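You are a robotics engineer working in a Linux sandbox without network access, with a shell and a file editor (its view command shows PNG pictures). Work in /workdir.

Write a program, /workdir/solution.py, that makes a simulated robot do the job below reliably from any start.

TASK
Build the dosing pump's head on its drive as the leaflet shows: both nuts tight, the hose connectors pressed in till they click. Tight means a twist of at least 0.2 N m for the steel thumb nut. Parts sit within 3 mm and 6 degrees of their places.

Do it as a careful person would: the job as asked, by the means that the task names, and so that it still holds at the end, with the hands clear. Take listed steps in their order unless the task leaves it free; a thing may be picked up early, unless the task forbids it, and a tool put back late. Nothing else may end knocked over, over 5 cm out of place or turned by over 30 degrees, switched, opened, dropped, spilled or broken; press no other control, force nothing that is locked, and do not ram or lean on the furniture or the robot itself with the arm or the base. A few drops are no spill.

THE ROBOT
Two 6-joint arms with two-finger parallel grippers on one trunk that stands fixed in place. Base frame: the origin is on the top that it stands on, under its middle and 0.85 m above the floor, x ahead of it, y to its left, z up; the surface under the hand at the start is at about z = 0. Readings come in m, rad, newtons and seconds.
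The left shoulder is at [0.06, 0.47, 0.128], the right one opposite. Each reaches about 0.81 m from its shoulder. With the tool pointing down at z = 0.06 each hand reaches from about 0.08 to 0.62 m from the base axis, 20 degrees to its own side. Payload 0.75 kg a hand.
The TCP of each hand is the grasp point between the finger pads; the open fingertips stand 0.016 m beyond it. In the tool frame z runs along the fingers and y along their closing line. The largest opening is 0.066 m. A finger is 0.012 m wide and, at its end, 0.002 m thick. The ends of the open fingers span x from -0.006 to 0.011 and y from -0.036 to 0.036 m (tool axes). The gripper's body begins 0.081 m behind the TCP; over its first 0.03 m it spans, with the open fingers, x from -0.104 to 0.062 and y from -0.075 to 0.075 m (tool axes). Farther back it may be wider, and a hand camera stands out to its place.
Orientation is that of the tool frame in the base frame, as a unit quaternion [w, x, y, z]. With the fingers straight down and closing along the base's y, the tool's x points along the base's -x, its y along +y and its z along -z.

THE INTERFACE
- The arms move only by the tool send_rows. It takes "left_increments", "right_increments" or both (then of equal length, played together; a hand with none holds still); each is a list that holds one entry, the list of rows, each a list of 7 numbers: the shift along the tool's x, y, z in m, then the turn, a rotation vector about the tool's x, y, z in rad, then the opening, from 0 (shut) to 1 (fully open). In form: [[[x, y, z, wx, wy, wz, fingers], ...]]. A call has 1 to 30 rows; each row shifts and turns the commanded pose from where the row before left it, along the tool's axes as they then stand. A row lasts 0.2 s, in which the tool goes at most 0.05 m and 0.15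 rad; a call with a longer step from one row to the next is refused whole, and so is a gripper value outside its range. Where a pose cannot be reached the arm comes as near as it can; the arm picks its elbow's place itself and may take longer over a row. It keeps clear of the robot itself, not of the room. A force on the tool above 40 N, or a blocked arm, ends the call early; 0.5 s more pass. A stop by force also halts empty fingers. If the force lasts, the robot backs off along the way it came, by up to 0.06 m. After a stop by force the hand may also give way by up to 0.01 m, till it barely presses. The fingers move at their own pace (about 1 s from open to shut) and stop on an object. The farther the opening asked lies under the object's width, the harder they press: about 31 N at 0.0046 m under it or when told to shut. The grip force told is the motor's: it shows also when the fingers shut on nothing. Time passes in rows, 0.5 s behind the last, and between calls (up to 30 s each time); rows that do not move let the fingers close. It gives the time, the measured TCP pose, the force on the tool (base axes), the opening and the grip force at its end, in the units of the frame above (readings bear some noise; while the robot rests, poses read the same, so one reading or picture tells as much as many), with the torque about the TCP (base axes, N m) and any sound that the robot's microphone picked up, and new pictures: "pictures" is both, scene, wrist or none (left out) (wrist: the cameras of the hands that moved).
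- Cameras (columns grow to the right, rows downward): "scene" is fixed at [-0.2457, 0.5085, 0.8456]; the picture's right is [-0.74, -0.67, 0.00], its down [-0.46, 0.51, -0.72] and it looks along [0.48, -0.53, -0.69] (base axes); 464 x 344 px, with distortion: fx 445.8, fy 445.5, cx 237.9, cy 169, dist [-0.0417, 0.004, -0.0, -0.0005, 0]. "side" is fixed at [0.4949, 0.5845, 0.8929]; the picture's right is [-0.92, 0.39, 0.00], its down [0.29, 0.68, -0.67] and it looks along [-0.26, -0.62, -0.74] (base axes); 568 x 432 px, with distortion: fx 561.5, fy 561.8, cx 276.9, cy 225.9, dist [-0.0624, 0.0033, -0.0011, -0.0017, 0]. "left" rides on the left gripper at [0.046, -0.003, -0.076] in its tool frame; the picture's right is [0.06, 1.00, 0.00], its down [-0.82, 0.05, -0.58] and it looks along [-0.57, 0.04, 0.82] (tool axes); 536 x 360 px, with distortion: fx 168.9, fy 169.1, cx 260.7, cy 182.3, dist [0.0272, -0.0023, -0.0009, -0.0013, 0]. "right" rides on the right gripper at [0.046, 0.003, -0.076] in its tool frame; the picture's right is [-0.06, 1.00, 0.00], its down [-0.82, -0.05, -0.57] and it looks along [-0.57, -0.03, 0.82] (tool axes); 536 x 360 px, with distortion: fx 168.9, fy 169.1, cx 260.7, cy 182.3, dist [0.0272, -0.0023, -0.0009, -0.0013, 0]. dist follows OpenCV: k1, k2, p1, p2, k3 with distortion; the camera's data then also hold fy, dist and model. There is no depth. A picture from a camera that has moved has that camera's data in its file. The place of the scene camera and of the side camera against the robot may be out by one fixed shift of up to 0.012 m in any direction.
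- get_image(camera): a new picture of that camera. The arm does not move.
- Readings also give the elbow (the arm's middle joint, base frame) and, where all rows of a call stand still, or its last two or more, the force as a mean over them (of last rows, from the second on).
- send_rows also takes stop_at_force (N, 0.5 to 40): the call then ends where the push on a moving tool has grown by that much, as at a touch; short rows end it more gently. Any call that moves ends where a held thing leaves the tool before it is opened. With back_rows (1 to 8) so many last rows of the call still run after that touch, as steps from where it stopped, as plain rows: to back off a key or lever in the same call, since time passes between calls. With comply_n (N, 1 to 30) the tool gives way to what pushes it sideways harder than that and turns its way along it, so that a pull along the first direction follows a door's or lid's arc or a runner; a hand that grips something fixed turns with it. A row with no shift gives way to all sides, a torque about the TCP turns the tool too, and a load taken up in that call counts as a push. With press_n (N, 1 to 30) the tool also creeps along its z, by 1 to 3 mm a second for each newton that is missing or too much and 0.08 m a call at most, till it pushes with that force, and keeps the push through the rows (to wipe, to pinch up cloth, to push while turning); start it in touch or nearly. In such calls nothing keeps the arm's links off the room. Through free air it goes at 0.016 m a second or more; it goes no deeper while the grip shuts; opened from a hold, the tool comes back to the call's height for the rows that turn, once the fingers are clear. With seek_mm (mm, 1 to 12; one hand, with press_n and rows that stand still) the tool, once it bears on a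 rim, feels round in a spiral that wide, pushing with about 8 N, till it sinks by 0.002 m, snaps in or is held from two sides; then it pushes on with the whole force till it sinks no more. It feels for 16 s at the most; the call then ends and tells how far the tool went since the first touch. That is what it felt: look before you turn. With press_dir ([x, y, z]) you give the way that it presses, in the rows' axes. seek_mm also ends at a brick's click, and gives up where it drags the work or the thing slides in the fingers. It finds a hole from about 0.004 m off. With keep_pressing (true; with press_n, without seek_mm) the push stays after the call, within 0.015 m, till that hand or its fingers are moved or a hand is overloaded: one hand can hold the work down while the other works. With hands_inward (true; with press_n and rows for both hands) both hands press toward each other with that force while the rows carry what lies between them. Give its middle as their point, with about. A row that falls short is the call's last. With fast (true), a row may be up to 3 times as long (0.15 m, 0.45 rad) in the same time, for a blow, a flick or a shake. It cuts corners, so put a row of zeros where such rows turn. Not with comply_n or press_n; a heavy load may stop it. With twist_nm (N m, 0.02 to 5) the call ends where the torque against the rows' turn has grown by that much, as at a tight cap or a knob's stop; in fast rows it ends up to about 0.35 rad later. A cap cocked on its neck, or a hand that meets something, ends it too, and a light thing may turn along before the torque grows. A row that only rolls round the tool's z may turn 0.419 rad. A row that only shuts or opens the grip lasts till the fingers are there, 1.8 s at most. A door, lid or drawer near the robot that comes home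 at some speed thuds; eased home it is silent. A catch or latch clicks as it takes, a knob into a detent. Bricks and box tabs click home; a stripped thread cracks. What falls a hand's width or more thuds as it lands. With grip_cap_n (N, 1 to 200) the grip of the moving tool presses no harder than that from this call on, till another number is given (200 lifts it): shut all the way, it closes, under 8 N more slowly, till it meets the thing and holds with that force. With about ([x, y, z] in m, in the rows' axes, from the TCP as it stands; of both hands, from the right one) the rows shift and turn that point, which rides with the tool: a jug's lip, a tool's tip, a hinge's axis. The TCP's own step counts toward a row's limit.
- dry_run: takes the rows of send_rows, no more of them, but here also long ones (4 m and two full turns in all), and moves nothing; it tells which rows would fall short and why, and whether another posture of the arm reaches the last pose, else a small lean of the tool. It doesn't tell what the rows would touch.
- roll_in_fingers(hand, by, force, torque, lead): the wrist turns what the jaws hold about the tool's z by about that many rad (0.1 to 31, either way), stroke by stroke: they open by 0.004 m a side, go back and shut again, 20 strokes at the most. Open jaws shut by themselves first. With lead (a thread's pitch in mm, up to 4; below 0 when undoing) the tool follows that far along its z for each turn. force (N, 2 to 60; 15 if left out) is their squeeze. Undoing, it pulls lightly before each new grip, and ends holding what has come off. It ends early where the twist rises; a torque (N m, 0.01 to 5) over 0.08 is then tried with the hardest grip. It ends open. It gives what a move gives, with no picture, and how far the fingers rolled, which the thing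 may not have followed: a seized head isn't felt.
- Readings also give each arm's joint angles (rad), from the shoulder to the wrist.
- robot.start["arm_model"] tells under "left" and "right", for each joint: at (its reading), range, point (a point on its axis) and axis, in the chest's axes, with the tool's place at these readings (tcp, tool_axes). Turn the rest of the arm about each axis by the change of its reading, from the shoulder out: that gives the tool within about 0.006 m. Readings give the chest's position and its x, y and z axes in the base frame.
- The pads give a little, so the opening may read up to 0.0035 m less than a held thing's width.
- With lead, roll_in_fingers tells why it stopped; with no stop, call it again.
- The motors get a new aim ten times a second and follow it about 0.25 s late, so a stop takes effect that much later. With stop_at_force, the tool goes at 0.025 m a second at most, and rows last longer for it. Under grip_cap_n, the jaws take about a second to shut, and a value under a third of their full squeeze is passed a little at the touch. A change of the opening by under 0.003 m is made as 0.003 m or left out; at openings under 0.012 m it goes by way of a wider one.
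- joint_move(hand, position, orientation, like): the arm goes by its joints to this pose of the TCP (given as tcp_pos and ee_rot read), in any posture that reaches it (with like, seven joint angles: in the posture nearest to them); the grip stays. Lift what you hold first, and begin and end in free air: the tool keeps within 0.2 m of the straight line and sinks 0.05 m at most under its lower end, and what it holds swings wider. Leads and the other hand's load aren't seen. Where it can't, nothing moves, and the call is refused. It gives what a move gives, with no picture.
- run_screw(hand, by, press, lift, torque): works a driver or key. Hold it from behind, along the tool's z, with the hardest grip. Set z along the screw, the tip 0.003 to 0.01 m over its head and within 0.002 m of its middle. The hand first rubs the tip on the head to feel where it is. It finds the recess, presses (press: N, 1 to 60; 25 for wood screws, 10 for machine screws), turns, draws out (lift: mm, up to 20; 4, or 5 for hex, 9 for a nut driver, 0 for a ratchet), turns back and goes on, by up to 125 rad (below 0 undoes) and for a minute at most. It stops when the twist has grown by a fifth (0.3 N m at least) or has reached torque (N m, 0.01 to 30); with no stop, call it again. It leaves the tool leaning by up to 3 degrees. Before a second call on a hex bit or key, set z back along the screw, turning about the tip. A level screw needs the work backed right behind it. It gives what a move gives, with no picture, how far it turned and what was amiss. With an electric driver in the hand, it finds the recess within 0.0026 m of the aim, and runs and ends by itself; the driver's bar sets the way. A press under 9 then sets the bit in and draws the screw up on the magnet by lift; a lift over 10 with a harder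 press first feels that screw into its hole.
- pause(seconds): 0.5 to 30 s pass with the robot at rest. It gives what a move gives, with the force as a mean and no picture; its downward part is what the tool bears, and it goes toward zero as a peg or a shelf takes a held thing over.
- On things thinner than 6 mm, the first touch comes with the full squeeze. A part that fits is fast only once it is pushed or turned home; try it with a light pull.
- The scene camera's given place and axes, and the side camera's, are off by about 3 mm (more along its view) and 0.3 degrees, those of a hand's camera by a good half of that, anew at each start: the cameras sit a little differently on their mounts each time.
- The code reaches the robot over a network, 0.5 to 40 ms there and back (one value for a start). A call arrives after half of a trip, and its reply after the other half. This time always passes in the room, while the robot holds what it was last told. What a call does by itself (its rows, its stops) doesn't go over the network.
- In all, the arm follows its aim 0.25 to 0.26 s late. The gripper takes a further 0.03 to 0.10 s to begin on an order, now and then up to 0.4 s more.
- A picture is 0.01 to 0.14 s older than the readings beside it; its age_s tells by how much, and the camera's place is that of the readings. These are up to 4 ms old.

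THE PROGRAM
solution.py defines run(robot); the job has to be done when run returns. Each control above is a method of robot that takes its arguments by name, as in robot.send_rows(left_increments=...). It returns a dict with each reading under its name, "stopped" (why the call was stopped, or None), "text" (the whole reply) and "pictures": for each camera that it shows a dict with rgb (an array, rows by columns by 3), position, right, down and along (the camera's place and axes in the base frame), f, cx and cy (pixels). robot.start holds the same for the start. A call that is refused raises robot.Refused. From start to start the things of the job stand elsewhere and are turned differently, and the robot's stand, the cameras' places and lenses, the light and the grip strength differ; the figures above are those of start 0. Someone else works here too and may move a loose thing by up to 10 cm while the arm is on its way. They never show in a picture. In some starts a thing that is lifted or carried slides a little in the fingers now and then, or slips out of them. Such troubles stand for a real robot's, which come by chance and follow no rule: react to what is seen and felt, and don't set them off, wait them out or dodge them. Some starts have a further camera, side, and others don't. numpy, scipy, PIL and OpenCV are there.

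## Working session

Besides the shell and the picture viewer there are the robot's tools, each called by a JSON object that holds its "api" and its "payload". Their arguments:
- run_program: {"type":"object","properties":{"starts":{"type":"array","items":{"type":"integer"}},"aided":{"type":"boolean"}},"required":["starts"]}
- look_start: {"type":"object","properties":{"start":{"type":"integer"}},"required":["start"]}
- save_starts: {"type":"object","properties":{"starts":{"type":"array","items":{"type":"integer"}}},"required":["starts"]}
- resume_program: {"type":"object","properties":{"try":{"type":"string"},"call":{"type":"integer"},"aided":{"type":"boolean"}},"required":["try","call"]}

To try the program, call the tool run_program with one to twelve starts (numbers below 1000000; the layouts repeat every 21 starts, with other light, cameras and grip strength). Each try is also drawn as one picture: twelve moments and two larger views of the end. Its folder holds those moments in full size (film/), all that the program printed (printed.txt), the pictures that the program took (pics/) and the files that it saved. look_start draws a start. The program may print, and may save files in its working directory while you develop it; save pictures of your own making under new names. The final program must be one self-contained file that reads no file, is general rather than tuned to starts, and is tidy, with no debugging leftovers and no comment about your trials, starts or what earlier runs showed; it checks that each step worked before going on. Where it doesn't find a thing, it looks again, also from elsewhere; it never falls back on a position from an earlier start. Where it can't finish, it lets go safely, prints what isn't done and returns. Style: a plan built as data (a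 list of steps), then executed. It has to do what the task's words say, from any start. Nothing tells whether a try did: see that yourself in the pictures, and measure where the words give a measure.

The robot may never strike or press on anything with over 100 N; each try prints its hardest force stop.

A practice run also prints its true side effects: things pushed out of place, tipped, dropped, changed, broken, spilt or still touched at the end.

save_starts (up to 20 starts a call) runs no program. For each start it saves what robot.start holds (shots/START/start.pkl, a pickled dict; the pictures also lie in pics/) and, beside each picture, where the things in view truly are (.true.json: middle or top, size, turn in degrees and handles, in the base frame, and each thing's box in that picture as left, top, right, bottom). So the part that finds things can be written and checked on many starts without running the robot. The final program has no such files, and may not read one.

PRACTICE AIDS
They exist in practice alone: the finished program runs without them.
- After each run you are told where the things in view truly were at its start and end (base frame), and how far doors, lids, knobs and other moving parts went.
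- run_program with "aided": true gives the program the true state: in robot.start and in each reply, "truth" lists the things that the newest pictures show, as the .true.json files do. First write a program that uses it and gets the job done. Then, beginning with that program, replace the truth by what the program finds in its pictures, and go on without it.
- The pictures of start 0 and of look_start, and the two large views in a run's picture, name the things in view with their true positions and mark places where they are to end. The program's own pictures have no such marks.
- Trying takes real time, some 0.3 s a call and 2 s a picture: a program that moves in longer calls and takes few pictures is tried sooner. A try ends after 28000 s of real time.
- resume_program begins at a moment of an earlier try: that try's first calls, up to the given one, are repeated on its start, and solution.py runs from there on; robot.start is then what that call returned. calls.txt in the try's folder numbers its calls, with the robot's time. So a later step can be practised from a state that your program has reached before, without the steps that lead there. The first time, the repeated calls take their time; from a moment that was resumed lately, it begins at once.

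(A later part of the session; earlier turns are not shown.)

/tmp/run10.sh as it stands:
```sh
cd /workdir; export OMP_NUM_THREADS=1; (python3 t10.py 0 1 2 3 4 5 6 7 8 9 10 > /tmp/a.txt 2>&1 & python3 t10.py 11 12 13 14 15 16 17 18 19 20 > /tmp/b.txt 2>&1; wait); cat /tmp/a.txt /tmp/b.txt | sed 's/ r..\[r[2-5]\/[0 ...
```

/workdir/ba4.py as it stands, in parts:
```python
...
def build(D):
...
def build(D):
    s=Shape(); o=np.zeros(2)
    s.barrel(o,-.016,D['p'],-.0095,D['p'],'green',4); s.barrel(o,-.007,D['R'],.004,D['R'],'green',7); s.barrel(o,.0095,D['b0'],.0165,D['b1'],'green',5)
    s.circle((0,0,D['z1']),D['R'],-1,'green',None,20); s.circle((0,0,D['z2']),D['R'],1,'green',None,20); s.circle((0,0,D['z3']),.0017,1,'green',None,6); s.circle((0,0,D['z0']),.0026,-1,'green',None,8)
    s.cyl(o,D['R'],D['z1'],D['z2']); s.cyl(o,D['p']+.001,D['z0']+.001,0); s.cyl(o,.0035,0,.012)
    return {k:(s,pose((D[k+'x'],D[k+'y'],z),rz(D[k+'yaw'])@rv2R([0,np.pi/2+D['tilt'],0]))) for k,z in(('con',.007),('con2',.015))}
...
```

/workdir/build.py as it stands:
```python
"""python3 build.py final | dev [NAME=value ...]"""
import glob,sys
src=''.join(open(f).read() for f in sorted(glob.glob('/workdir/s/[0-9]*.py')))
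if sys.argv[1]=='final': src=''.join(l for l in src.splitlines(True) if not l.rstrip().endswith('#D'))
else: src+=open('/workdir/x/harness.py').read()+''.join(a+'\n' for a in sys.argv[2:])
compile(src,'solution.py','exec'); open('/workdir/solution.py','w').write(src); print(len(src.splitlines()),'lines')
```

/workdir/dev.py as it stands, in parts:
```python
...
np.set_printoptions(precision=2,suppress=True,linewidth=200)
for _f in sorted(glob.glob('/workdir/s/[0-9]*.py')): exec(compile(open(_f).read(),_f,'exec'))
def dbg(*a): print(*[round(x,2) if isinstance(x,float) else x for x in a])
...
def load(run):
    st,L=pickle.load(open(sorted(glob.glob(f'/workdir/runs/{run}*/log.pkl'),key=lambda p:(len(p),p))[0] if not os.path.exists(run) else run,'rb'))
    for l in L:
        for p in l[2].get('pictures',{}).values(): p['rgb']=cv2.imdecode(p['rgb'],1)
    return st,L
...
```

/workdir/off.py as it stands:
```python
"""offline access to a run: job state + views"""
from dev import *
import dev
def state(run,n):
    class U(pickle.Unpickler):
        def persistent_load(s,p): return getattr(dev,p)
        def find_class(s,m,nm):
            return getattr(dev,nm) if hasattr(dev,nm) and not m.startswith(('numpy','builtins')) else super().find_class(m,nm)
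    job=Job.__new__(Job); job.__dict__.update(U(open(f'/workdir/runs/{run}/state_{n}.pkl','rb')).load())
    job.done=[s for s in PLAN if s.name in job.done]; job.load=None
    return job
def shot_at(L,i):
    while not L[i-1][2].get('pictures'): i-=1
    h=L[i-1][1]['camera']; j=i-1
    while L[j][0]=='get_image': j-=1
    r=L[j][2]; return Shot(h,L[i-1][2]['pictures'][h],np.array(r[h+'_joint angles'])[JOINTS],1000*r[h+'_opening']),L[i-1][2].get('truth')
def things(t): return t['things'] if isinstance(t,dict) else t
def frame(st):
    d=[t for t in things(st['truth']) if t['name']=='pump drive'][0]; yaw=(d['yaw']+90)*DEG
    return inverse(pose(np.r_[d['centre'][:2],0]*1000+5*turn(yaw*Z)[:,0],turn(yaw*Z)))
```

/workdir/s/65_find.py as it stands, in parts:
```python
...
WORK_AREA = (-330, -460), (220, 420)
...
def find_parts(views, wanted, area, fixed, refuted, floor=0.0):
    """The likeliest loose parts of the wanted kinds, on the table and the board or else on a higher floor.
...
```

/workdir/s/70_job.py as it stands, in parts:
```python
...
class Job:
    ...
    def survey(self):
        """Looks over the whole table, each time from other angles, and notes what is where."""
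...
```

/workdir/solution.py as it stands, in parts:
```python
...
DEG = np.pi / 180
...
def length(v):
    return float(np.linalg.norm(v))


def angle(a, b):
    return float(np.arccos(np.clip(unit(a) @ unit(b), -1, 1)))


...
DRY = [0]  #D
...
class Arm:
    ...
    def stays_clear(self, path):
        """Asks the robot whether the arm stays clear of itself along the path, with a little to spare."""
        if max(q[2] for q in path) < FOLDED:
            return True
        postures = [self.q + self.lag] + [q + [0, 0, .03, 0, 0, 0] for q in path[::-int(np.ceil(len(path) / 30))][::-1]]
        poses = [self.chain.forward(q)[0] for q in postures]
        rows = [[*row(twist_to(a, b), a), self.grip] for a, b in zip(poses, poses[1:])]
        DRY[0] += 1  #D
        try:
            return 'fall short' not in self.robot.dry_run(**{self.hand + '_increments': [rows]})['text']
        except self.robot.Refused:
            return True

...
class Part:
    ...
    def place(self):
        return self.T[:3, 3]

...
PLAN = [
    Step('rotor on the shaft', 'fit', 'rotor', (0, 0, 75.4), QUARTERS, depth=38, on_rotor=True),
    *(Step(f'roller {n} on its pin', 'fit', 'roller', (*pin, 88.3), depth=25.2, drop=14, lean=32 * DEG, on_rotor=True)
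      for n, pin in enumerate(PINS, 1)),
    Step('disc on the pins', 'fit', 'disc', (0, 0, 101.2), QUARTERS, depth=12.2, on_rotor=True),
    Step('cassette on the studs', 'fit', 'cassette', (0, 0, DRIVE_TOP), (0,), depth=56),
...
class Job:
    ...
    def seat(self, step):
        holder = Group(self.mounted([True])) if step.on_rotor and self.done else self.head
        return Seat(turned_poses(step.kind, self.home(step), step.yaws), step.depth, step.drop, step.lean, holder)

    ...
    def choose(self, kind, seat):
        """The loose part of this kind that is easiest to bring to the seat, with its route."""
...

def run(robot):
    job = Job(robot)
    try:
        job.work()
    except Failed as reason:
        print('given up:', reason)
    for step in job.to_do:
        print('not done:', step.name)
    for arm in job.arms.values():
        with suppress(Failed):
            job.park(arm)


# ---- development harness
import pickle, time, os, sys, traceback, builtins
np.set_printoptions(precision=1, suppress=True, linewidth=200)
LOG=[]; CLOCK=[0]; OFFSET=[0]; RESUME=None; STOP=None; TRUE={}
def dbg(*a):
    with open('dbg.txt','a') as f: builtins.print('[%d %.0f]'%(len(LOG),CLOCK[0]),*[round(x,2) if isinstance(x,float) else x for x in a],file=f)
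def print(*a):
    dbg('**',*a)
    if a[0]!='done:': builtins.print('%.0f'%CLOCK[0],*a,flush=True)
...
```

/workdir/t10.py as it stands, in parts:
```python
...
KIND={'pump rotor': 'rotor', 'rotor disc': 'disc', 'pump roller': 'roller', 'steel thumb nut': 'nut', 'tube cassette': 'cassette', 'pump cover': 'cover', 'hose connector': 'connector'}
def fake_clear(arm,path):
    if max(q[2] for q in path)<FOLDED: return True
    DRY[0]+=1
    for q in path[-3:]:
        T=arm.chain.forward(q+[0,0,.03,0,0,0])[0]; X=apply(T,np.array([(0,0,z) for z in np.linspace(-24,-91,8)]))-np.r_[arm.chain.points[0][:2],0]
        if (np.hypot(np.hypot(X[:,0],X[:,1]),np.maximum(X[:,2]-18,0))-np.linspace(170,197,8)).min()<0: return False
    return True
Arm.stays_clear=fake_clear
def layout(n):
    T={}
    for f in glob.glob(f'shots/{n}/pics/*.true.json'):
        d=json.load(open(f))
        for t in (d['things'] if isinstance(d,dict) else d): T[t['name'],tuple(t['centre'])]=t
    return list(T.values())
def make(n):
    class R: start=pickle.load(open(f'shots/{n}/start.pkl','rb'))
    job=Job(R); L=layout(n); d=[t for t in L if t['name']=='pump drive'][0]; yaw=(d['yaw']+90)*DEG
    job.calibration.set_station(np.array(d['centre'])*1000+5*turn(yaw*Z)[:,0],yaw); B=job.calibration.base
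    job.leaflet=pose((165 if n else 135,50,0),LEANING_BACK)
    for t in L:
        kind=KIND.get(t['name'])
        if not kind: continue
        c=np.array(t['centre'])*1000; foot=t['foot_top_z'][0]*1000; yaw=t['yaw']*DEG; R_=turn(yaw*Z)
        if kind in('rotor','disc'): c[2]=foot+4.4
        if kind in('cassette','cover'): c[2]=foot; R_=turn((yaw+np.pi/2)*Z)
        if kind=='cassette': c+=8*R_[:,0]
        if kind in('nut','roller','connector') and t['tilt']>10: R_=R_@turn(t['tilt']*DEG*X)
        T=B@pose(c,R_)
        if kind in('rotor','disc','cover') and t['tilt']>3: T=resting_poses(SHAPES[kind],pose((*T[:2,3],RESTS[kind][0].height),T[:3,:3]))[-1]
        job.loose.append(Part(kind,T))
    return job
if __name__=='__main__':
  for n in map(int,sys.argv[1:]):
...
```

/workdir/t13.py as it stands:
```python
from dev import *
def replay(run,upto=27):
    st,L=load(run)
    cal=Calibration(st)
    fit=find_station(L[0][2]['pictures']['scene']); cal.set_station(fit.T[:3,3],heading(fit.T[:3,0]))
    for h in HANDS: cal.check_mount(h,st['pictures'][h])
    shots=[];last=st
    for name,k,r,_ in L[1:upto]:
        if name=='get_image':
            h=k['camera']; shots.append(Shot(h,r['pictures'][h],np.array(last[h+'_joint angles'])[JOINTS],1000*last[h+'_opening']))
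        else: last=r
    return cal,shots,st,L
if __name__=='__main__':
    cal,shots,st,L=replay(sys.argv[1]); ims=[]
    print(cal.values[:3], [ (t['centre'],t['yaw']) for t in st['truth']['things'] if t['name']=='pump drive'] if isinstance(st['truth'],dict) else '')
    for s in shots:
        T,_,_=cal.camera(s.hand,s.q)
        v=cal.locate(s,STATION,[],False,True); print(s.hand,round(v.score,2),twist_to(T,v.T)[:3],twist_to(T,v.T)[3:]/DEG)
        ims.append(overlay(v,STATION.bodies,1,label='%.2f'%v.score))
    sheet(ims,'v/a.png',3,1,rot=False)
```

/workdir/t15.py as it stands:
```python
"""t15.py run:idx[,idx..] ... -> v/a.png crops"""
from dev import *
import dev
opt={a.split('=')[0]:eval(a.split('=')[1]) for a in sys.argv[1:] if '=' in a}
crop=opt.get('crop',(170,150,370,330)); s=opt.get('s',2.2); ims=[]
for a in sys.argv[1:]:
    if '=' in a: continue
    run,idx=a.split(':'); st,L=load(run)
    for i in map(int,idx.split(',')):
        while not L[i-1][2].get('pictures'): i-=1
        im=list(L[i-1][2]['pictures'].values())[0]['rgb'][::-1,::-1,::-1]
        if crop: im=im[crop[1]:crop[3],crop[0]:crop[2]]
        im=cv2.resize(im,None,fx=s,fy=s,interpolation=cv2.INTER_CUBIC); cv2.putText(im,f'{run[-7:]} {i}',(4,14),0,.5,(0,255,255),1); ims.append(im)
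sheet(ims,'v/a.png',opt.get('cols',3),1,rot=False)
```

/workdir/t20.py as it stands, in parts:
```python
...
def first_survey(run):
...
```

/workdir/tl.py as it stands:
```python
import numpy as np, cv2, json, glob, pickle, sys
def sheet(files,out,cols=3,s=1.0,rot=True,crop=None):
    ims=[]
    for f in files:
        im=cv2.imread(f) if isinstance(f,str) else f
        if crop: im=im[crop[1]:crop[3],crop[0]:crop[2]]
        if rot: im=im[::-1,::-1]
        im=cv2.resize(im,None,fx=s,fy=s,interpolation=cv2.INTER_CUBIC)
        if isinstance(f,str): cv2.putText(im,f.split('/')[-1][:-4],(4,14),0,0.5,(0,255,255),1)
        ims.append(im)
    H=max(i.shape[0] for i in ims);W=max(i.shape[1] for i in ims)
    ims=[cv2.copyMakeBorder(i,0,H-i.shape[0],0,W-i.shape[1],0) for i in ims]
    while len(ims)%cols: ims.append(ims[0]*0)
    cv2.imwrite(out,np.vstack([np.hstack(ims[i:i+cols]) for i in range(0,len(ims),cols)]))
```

```bash
cd /workdir && time bash /tmp/run10.sh 2>&1 | cut -c1-220
```

```text
0:(12s)(12s) rol[r8/0](11s) cas[r5/35] cov[l4/22] nut[r3/0] nut[r2/0] con[r8/48,r4/0](9s) con[r7/20,r8/48,r4/0](7s) dry 470
1: cas[l5/35] cov[r3/12] nut[r3/7] nut[r2/0] con[r4/8,r8/45,r4/0](11s) con[r5/8,r8/45,r4/0](6s) dry 579
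2: cas[l6/35] cov[r3/12] nut[r3/0] nut[r3/7] con[r3/0,r8/48,r4/0](11s) con[r9/15,r8/45,r4/0](5s) dry 562
3: rol[l5/15] cas[l6/35] cov[r4/22] nut[r2/0] nut[r7/45,r2/0] con[r3/0,r8/48,r4/0](12s) con[r7/10,r8/48,r4/0](7s) dry 523
4: cas[l6/35] cov[r4/22] nut[r3/0] nut[r9/30,r2/0] con[r10/48,r4/0](8s) con[r4/0,r8/45,r4/0](5s) dry 624
5:(9s)(9s) rol[r7/30](17s) rol[r6/0,r7/45,r3/0](7s) cas[r5/35] cov[l4/22] nut[r2/0] nut[r3/7] con[r4/0,r8/48,r4/0](10s) con[r6/10,r8/45,r4/0](4s) dry 687
6: rol[l5/30] cas[l6/35] cov[r4/22] nut[r2/0] nut[r5/30,r2/0](4s) con[r5/15,r8/45,r4/0](6s) con:FAIL[([-93.0, -328.0, 7.0], 91)] dry 259
7: rol[l5/15] cas[l1/0,r6/12] cov[l5/22] nut[r2/0] nut:FAIL[([-139.0, -374.0, 8.0], 0)](6s) con[r11/48,r4/0](7s) con[r5/0,r8/45,r4/0](5s) dry 531
8: cas[l7/35] cov[r3/12] nut[r3/0] nut[r10/48,r2/0] con[r6/0,r8/45,r4/0](11s) con[r7/10,r8/45,r4/0](5s) dry 517
9: cas[l6/35] cov[r2/0] nut[r3/0] nut[r4/7] con[r4/8,r8/42,r4/0](10s) con[r9/8,r8/48,r4/0](5s) dry 490
10: cas[r5/28] cov[r3/12] nut[r3/0] nut[r3/7] con[r5/30,r8/48,r4/0](11s) con[r7/20,r8/48,r4/0](5s) dry 567
11: cas[l5/35] cov[r4/22] nut[r3/7] nut[r4/15] con[r5/8,r8/45,r4/0](11s) con[r5/0,r8/45,r4/0](6s) dry 625
12: cas[l5/28] cov[l4/22] nut[r5/15] nut[r3/0] con[r4/8,r8/45,r4/0](6s) con:FAIL[([-123.0, -326.0, 8.0], 103)] dry 260
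13: cas[l6/35] cov[r3/12] nut[r2/0] nut[r3/0] con[r8/48,r4/0](8s) con[r4/0,r8/45,r4/0](5s) dry 487
14: rol[r6/0](16s) rol[l5/15] rol[r4/0,r7/48,r3/0](8s) cas[l6/35] cov[r3/22] nut[r3/0] nut[r7/45,r2/0] con[r4/0,r8/48,r4/0](13s) con[r4/15,r8/48,r4/0](7s) dry 671
15: cas[l6/35] cov[r4/22] nut[r3/0] nut[r3/0] con[r8/48,r4/0](8s) con[r4/0,r8/45,r4/0](6s) dry 574
16: cas[l1/0,l6/35] cov[r3/0] nut[r2/0] nut[r4/15] con[r8/48,r4/0](7s) con[r4/0,r8/45,r4/0](5s) dry 609
17: rol[l4/15] cas[l5/35] cov[r4/22] nut[r3/0] nut[r3/0] con[r4/8,r8/48,r4/0](12s) con[r7/45,r8/48,r4/0](7s) dry 543
18: cas[l6/35] cov[r2/0] nut[r4/7] nut[r3/0,r7/45,r2/0](4s) con[r8/45,r4/0](8s) con[r4/0,r8/45,r4/0](5s) dry 568
19: cas[l6/35] cov[l5/30] nut[r2/0] nut[r3/7] con[r3/0,r8/48,r4/0](11s) con[r6/30,r8/48,r4/0](8s) dry 582
20: cas[l6/35] cov[r4/22] nut[r3/0](7s) nut:FAIL[([-128.0, -352.0, 8.0], 0)](7s) con[r10/48,r4/0](8s) con[r5/0,r8/48,r4/0](6s) dry 670
real	5m38.271s
user	10m15.305s
sys	0m0.132s
```

```bash
cd /workdir && python3 - <<'E'
import glob
src=''.join(open(f).read() for f in sorted(glob.glob('/workdir/s/[0-9]*.py'))).replace("q + [0, 0, .03, 0, 0, 0]","q + [0, 0, MARG[0], 0, 0, 0]")
t=open('t10.py').read(); mk=t[t.index('def layout'):t.index('if __name__')].replace("f'shots/","f'/workdir/shots/").replace("def make(n):","def make(n,R):").replace("    class R: start=pickle.load(open(f'/workdir/shots/{n}/start.pkl','rb'))\n","")
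src+='''
import glob,json,pickle,time
MARG=[.03]
def dbg(*a): pass
'''+t[t.index('KIND='):t.index('def fake')]+mk+'''
def run(robot):
    d=[t for t in robot.start['truth'] if t['name']=='pump rotor'][0]['centre'] if not isinstance(robot.start['truth'],dict) else [t for t in robot.start['truth']['things'] if t['name']=='pump rotor'][0]['centre']
    n=min(range(21),key=lambda n:length(np.array([t for t in layout(n) if t['name']=='pump rotor'][0]['centre'])-d))
    for m in (.03,.01):
        MARG[0]=m; job=make(n,robot); s='%d m%.2f:'%(n,m)
        for step in PLAN:
            if step.action!='tighten':
                t=time.time()
                if step.kind in('nut','connector'):
                  try:
                    part,route=job.choose(step.kind,job.seat(step)); job.loose.remove(part)
                    s+=' %s%s[%s]'%(step.kind[:3],part.place[:2].round().astype(int),','.join('%s%.0f/%d'%(t.arm.hand[0],t.cost,round(angle((t.goal@t.grip)[:3,2],-Z)/DEG)) for t in route))
                  except Failed as e: s+=' %s:FAIL%s'%(step.kind[:3],[(p.place.round().tolist(),round(p.tilt/DEG)) for p in job.loose if p.kind==step.kind])
                  s+='(%.0fs %d)'%(time.time()-t,DRY[0]); DRY[0]=0
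                else: job.loose.remove([p for p in job.loose if p.kind==step.kind][0])
            job.done.append(step)
        print(s,flush=True)
'''
open('solution.py','w').write(src); compile(src,'s','exec')
E
```

```text
(no output)
```

{"api": "run_program", "payload": {"starts": [6,7,12,20], "aided": true}}

```text
start 6: the program ran to its end; ended at 74 s after 1036 calls; force stops 0; side effects: none; picture: runs/028_start6/film.png
truly, at the start (base frame, m): pump drive middle [0.325, -0.09, 0.067], turned -90.0 degrees; pump rotor middle [0.414, -0.231, 0.025], turned 24.0 degrees; pump roller middle [0.459, -0.012, 0.009], turned 14.0 degrees; pump roller middle [0.422, -0.019, 0.017], turned -46.0 degrees; pump roller middle [0.313, -0.375, 0.017], turned -173.0 degrees; pump roller middle [0.389, -0.311, 0.017], turned 30.0 degrees; rotor disc middle [0.426, -0.378, 0.013], turned 59.0 degrees; tube cassette middle [0.373, 0.188, 0.038], turned -104.0 degrees; pump cover middle [0.174, 0.059, 0.02], turned 103.0 degrees; steel thumb nut middle [0.227, -0.236, 0.016], turned 46.0 degrees; hose connector middle [0.218, -0.162, 0.015], turned -112.0 degrees; steel thumb nut middle [0.048, -0.228, 0.008], turned -136.0 degrees; hose connector middle [0.237, -0.418, 0.007], turned -76.0 degrees; water bottle cap middle [0.52, 0.49, 0.164], turned -85.0 degrees; small beaker middle [0.39, 0.495, 0.034], turned -120.0 degrees; lab beaker middle [0.38, 0.39, 0.048], turned -70.0 degrees
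truly, at the end (base frame, m): pump drive middle [0.325, -0.09, 0.067], turned -90.0 degrees; pump rotor middle [0.414, -0.231, 0.025], turned 24.0 degrees; pump roller middle [0.459, -0.012, 0.009], turned 14.0 degrees; pump roller middle [0.422, -0.019, 0.017], turned -46.0 degrees; pump roller middle [0.313, -0.375, 0.017], turned -173.0 degrees; pump roller middle [0.389, -0.311, 0.017], turned 30.0 degrees; rotor disc middle [0.426, -0.378, 0.013], turned 59.0 degrees; tube cassette middle [0.373, 0.188, 0.038], turned -104.0 degrees; pump cover middle [0.174, 0.059, 0.02], turned 103.0 degrees; steel thumb nut middle [0.227, -0.236, 0.016], turned 46.0 degrees; hose connector middle [0.218, -0.162, 0.015], turned -112.0 degrees; steel thumb nut middle [0.048, -0.228, 0.008], turned -136.0 degrees; hose connector middle [0.237, -0.418, 0.007], turned -76.0 degrees; water bottle cap middle [0.52, 0.49, 0.164], turned -85.0 degrees; small beaker middle [0.39, 0.495, 0.034], turned -120.0 degrees; lab beaker middle [0.38, 0.39, 0.048], turned -70.0 degrees
6 m0.03: nut[-103 -146][r2/0](3s 10) nut[-282 -138][r5/30,r2/0](14s 22) con[-112  -72][r5/15,r8/45,r4/0](87s 321) con[ -93 -328][r6/0,r8/48,r4/0](44s 157)
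6 m0.01: nut[-103 -146][r2/0](3s 10) nut[-282 -138][r5/30,r2/0](11s 22) con[-112  -72][r5/15,r8/45,r4/0](80s 328) con[ -93 -328][r7/10,r8/42,r4/0](40s 166)

start 7: the program ran to its end; ended at 57 s after 912 calls; force stops 0; side effects: none; picture: runs/028_start7/film.png
truly, at the start (base frame, m): pump drive middle [0.325, -0.09, 0.067], turned -90.0 degrees; pump rotor middle [0.386, -0.246, 0.025], turned -1.0 degrees; pump roller middle [0.476, -0.337, 0.009], turned -118.0 degrees; pump roller middle [0.359, 0.015, 0.017], turned -149.0 degrees; pump roller middle [0.474, -0.275, 0.009], turned -141.0 degrees; pump roller middle [0.306, -0.277, 0.017], turned 102.0 degrees; rotor disc middle [0.404, -0.33, 0.013], turned -3.0 degrees; tube cassette middle [0.377, 0.154, 0.038], turned 153.0 degrees; pump cover middle [0.201, 0.197, 0.021], turned -59.0 degrees; steel thumb nut middle [0.212, -0.202, 0.016], turned 86.0 degrees; hose connector middle [0.202, -0.068, 0.015], turned 106.0 degrees; steel thumb nut middle [0.191, -0.464, 0.008], turned -32.0 degrees; hose connector middle [0.352, -0.382, 0.015], turned -64.0 degrees; water bottle cap middle [0.52, 0.49, 0.164], turned -85.0 degrees; small beaker middle [0.39, 0.495, 0.034], turned -120.0 degrees; lab beaker middle [0.38, 0.39, 0.048], turned -70.0 degrees
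truly, at the end (base frame, m): pump drive middle [0.325, -0.09, 0.067], turned -90.0 degrees; pump rotor middle [0.386, -0.246, 0.025], turned -1.0 degrees; pump roller middle [0.476, -0.337, 0.009], turned -118.0 degrees; pump roller middle [0.359, 0.015, 0.017], turned -149.0 degrees; pump roller middle [0.474, -0.275, 0.009], turned -141.0 degrees; pump roller middle [0.306, -0.277, 0.017], turned 102.0 degrees; rotor disc middle [0.404, -0.33, 0.013], turned -3.0 degrees; tube cassette middle [0.377, 0.154, 0.038], turned 153.0 degrees; pump cover middle [0.201, 0.197, 0.021], turned -59.0 degrees; steel thumb nut middle [0.212, -0.202, 0.016], turned 86.0 degrees; hose connector middle [0.202, -0.068, 0.015], turned 106.0 degrees; steel thumb nut middle [0.191, -0.464, 0.008], turned -32.0 degrees; hose connector middle [0.352, -0.382, 0.015], turned -64.0 degrees; water bottle cap middle [0.52, 0.49, 0.164], turned -85.0 degrees; small beaker middle [0.39, 0.495, 0.034], turned -120.0 degrees; lab beaker middle [0.38, 0.39, 0.048], turned -70.0 degrees
7 m0.03: nut[-118 -112][r2/0](2s 7) nut[-139 -374][r7/48,r2/0](15s 16) con[  22 -292][r11/48,r4/0](71s 277) con[-128   22][r5/0,r8/45,r4/0](39s 156)
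7 m0.01: nut[-118 -112][r2/0](2s 7) nut[-139 -374][r6/42,r2/0](13s 16) con[  22 -292][r11/48,r4/0](65s 277) con[-128   22][r5/0,r8/45,r4/0](39s 156)

start 12: the program ran to its end; ended at 19 s after 412 calls; force stops 0; side effects: none; picture: runs/028_start12/film.png
truly, at the start (base frame, m): pump drive middle [0.31, -0.058, 0.067], turned -92.0 degrees; pump rotor middle [0.38, -0.199, 0.025], turned -169.0 degrees; pump roller middle [0.458, -0.117, 0.009], turned -28.0 degrees; pump roller middle [0.467, -0.359, 0.009], turned 155.0 degrees; pump roller middle [0.459, -0.18, 0.009], turned 10.0 degrees; pump roller middle [0.303, -0.319, 0.017], turned -71.0 degrees; rotor disc middle [0.383, -0.31, 0.013], turned 101.0 degrees; tube cassette middle [0.389, 0.12, 0.038], turned -115.0 degrees; pump cover middle [0.187, 0.157, 0.021], turned -154.0 degrees; steel thumb nut middle [0.178, 0.031, 0.016], turned 124.0 degrees; hose connector middle [0.181, -0.38, 0.008], turned -129.0 degrees; steel thumb nut middle [0.319, -0.431, 0.008], turned 126.0 degrees; hose connector middle [0.208, -0.234, 0.015], turned -36.0 degrees; water bottle cap middle [0.52, 0.49, 0.164], turned -85.0 degrees; small beaker middle [0.39, 0.495, 0.034], turned -120.0 degrees; lab beaker middle [0.38, 0.39, 0.048], turned -70.0 degrees
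truly, at the end (base frame, m): pump drive middle [0.31, -0.058, 0.067], turned -92.0 degrees; pump rotor middle [0.38, -0.199, 0.025], turned -169.0 degrees; pump roller middle [0.458, -0.117, 0.009], turned -28.0 degrees; pump roller middle [0.467, -0.359, 0.009], turned 155.0 degrees; pump roller middle [0.459, -0.18, 0.009], turned 10.0 degrees; pump roller middle [0.303, -0.319, 0.017], turned -71.0 degrees; rotor disc middle [0.383, -0.31, 0.013], turned 101.0 degrees; tube cassette middle [0.389, 0.12, 0.038], turned -115.0 degrees; pump cover middle [0.187, 0.157, 0.021], turned -154.0 degrees; steel thumb nut middle [0.178, 0.031, 0.016], turned 124.0 degrees; hose connector middle [0.181, -0.38, 0.008], turned -129.0 degrees; steel thumb nut middle [0.319, -0.431, 0.008], turned 126.0 degrees; hose connector middle [0.208, -0.234, 0.015], turned -36.0 degrees; water bottle cap middle [0.52, 0.49, 0.164], turned -85.0 degrees; small beaker middle [0.39, 0.495, 0.034], turned -120.0 degrees; lab beaker middle [0.38, 0.39, 0.048], turned -70.0 degrees
12 m0.03: nut[-140   84][r5/15](1s 0) nut[  17 -372][r3/0](5s 12) con[-101 -179][r4/8,r8/45,r4/0](51s 182) con:FAIL[([-123.0, -326.0, 8.0], 103)](5s 12)
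12 m0.01: nut[-140   84][r5/15](1s 0) nut[  17 -372][r3/0](5s 12) con[-101 -179][r4/8,r8/45,r4/0](47s 182) con:FAIL[([-123.0, -326.0, 8.0], 103)](5s 12)

start 20: the program ran to its end; ended at 55 s after 965 calls; force stops 0; side effects: none; picture: runs/028_start20/film.png
truly, at the start (base frame, m): pump drive middle [0.325, -0.09, 0.067], turned -90.0 degrees; pump rotor middle [0.38, -0.235, 0.025], turned -90.0 degrees; pump roller middle [0.307, -0.215, 0.017], turned -90.0 degrees; pump roller middle [0.453, 0.007, 0.009], turned 17.0 degrees; pump roller middle [0.326, -0.346, 0.017], turned -46.0 degrees; pump roller middle [0.482, -0.304, 0.009], turned 27.0 degrees; rotor disc middle [0.385, -0.343, 0.013], turned 11.0 degrees; tube cassette middle [0.369, 0.153, 0.038], turned 6.0 degrees; pump cover middle [0.217, 0.148, 0.021], turned -133.0 degrees; steel thumb nut middle [0.202, -0.442, 0.008], turned -36.0 degrees; hose connector middle [0.197, -0.059, 0.015], turned -160.0 degrees; steel thumb nut middle [0.195, -0.313, 0.016], turned -61.0 degrees; hose connector middle [0.246, -0.231, 0.015], turned -56.0 degrees; water bottle cap middle [0.52, 0.49, 0.164], turned -85.0 degrees; small beaker middle [0.39, 0.495, 0.034], turned -120.0 degrees; lab beaker middle [0.38, 0.39, 0.048], turned -70.0 degrees
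truly, at the end (base frame, m): pump drive middle [0.325, -0.09, 0.067], turned -90.0 degrees; pump rotor middle [0.38, -0.235, 0.025], turned -90.0 degrees; pump roller middle [0.307, -0.215, 0.017], turned -90.0 degrees; pump roller middle [0.453, 0.007, 0.009], turned 17.0 degrees; pump roller middle [0.326, -0.346, 0.017], turned -46.0 degrees; pump roller middle [0.482, -0.304, 0.009], turned 27.0 degrees; rotor disc middle [0.385, -0.343, 0.013], turned 11.0 degrees; tube cassette middle [0.369, 0.153, 0.038], turned 6.0 degrees; pump cover middle [0.217, 0.148, 0.021], turned -133.0 degrees; steel thumb nut middle [0.202, -0.442, 0.008], turned -36.0 degrees; hose connector middle [0.197, -0.059, 0.015], turned -160.0 degrees; steel thumb nut middle [0.195, -0.313, 0.016], turned -61.0 degrees; hose connector middle [0.246, -0.231, 0.015], turned -56.0 degrees; water bottle cap middle [0.52, 0.49, 0.164], turned -85.0 degrees; small beaker middle [0.39, 0.495, 0.034], turned -120.0 degrees; lab beaker middle [0.38, 0.39, 0.048], turned -70.0 degrees
2 m0.03: nut[-164 -219][r3/0](2s 6) nut[ -61 -104][r3/7](2s 0) con[ -55 -292][r10/48,r4/0](79s 302) con[-110  -75][r9/15,r8/45,r4/0](42s 171)
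2 m0.01: nut[-164 -219][r3/0](2s 6) nut[ -61 -104][r3/7](1s 0) con[ -55 -292][r10/48,r4/0](70s 309) con[-110  -75][r9/15,r8/45,r4/0](42s 171)
```

```bash
cd /workdir && python3 build.py dev SETBACKS=3; cat > /tmp/a.py <<'E'
import sys; sys.path.insert(0,'/workdir')
from t20 import *
import dev
V=pickle.load(open('v/survey.pkl','rb')) if 0 else None
from t13 import replay
st,L=load('010_start12')
for i,l in enumerate(L):
    if l[2].get('pictures'):
        t=[x for x in things(l[2].get('truth',[])) if x['name']=='hose connector' and x['centre'][1]<-.35]
        if t: print(i+1,list(l[2]['pictures']),t[0])
E
python3 /tmp/a.py | cut -c1-420
```

```text
2199 lines
2 ['left'] {'name': 'hose connector', 'centre': [0.181, -0.38, 0.008], 'size': [0.014, 0.014, 0.036], 'yaw': -129.0, 'tilt': 103, 'foot_top_z': [-0.004, 0.02]}
4 ['left'] {'name': 'hose connector', 'centre': [0.181, -0.38, 0.008], 'size': [0.014, 0.014, 0.036], 'yaw': -129.0, 'tilt': 103, 'foot_top_z': [-0.004, 0.02]}
6 ['left'] {'name': 'hose connector', 'centre': [0.181, -0.38, 0.008], 'size': [0.014, 0.014, 0.036], 'yaw': -129.0, 'tilt': 103, 'foot_top_z': [-0.004, 0.02]}
8 ['left'] {'name': 'hose connector', 'centre': [0.181, -0.38, 0.008], 'size': [0.014, 0.014, 0.036], 'yaw': -129.0, 'tilt': 103, 'foot_top_z': [-0.004, 0.02]}
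11 ['right'] {'name': 'hose connector', 'centre': [0.181, -0.38, 0.008], 'size': [0.014, 0.014, 0.036], 'yaw': -129.0, 'tilt': 103, 'foot_top_z': [-0.004, 0.02]}
13 ['right'] {'name': 'hose connector', 'centre': [0.181, -0.38, 0.008], 'size': [0.014, 0.014, 0.036], 'yaw': -129.0, 'tilt': 103, 'foot_top_z': [-0.004, 0.02]}
15 ['right'] {'name': 'hose connector', 'centre': [0.181, -0.38, 0.008], 'size': [0.014, 0.014, 0.036], 'yaw': -129.0, 'tilt': 103, 'foot_top_z': [-0.004, 0.02]}
17 ['right'] {'name': 'hose connector', 'centre': [0.181, -0.38, 0.008], 'size': [0.014, 0.014, 0.036], 'yaw': -129.0, 'tilt': 103, 'foot_top_z': [-0.004, 0.02]}
19 ['right'] {'name': 'hose connector', 'centre': [0.181, -0.38, 0.008], 'size': [0.014, 0.014, 0.036], 'yaw': -129.0, 'tilt': 103, 'foot_top_z': [-0.004, 0.02]}
21 ['right'] {'name': 'hose connector', 'centre': [0.181, -0.38, 0.008], 'size': [0.014, 0.014, 0.036], 'yaw': -129.0, 'tilt': 103, 'foot_top_z': [-0.004, 0.02]}
23 ['scene'] {'name': 'hose connector', 'centre': [0.181, -0.38, 0.008], 'size': [0.014, 0.014, 0.036], 'yaw': -129.0, 'tilt': 103, 'foot_top_z': [-0.004, 0.02]}
```

```bash
cd /workdir && python3 t15.py 010_start12:17,19,21 "crop=(120,170,480,360)" s=1.8 cols=2; cat > /tmp/a.py <<'E'
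import sys; sys.path.insert(0,'/workdir')
from t20 import *
import dev
views,tr,fixed=first_survey('010_start12')
for p in find_parts(views,['connector']*2,WORK_AREA,fixed,[]): print(p.merit,p.place,p.T[:3,2],p.tilt/DEG)
E
python3 /tmp/a.py
```

```text
Traceback (most recent call last):
  File "/tmp/a.py", line 4, in <module>
    views,tr,fixed=first_survey('010_start12')
                   ~~~~~~~~~~~~^^^^^^^^^^^^^^^
  File "/workdir/t20.py", line 9, in first_survey
    cal,shots,st,L=replay(run,n)
                   ~~~~~~^^^^^^^
  File "/workdir/t13.py", line 5, in replay
    fit=find_station(L[0][2]['pictures']['scene']); cal.set_station(fit.T[:3,3],heading(fit.T[:3,0]))
                     ~~~~~~~~~~~~~~~~~~~^^^^^^^^^
KeyError: 'scene'
```

View /workdir/v/a.png

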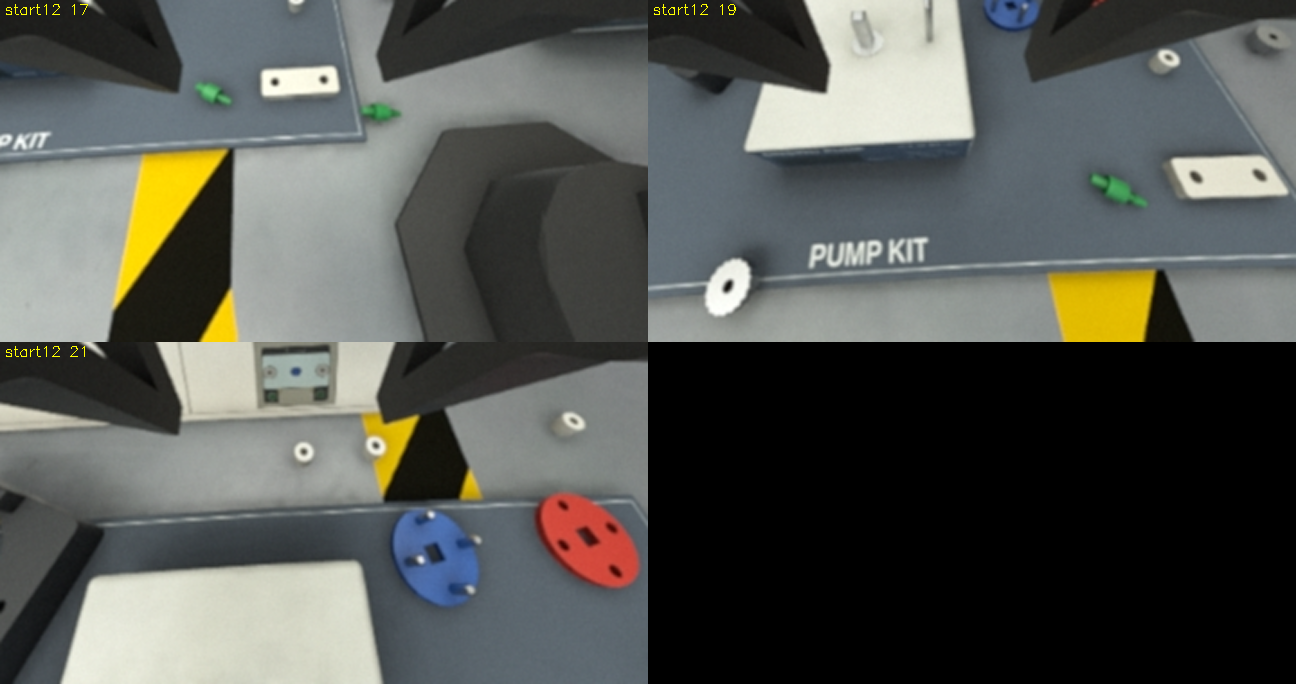

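```bash
cd /workdir
python3 build.py dev SETBACKS=3
```

```text
2199 lines
```

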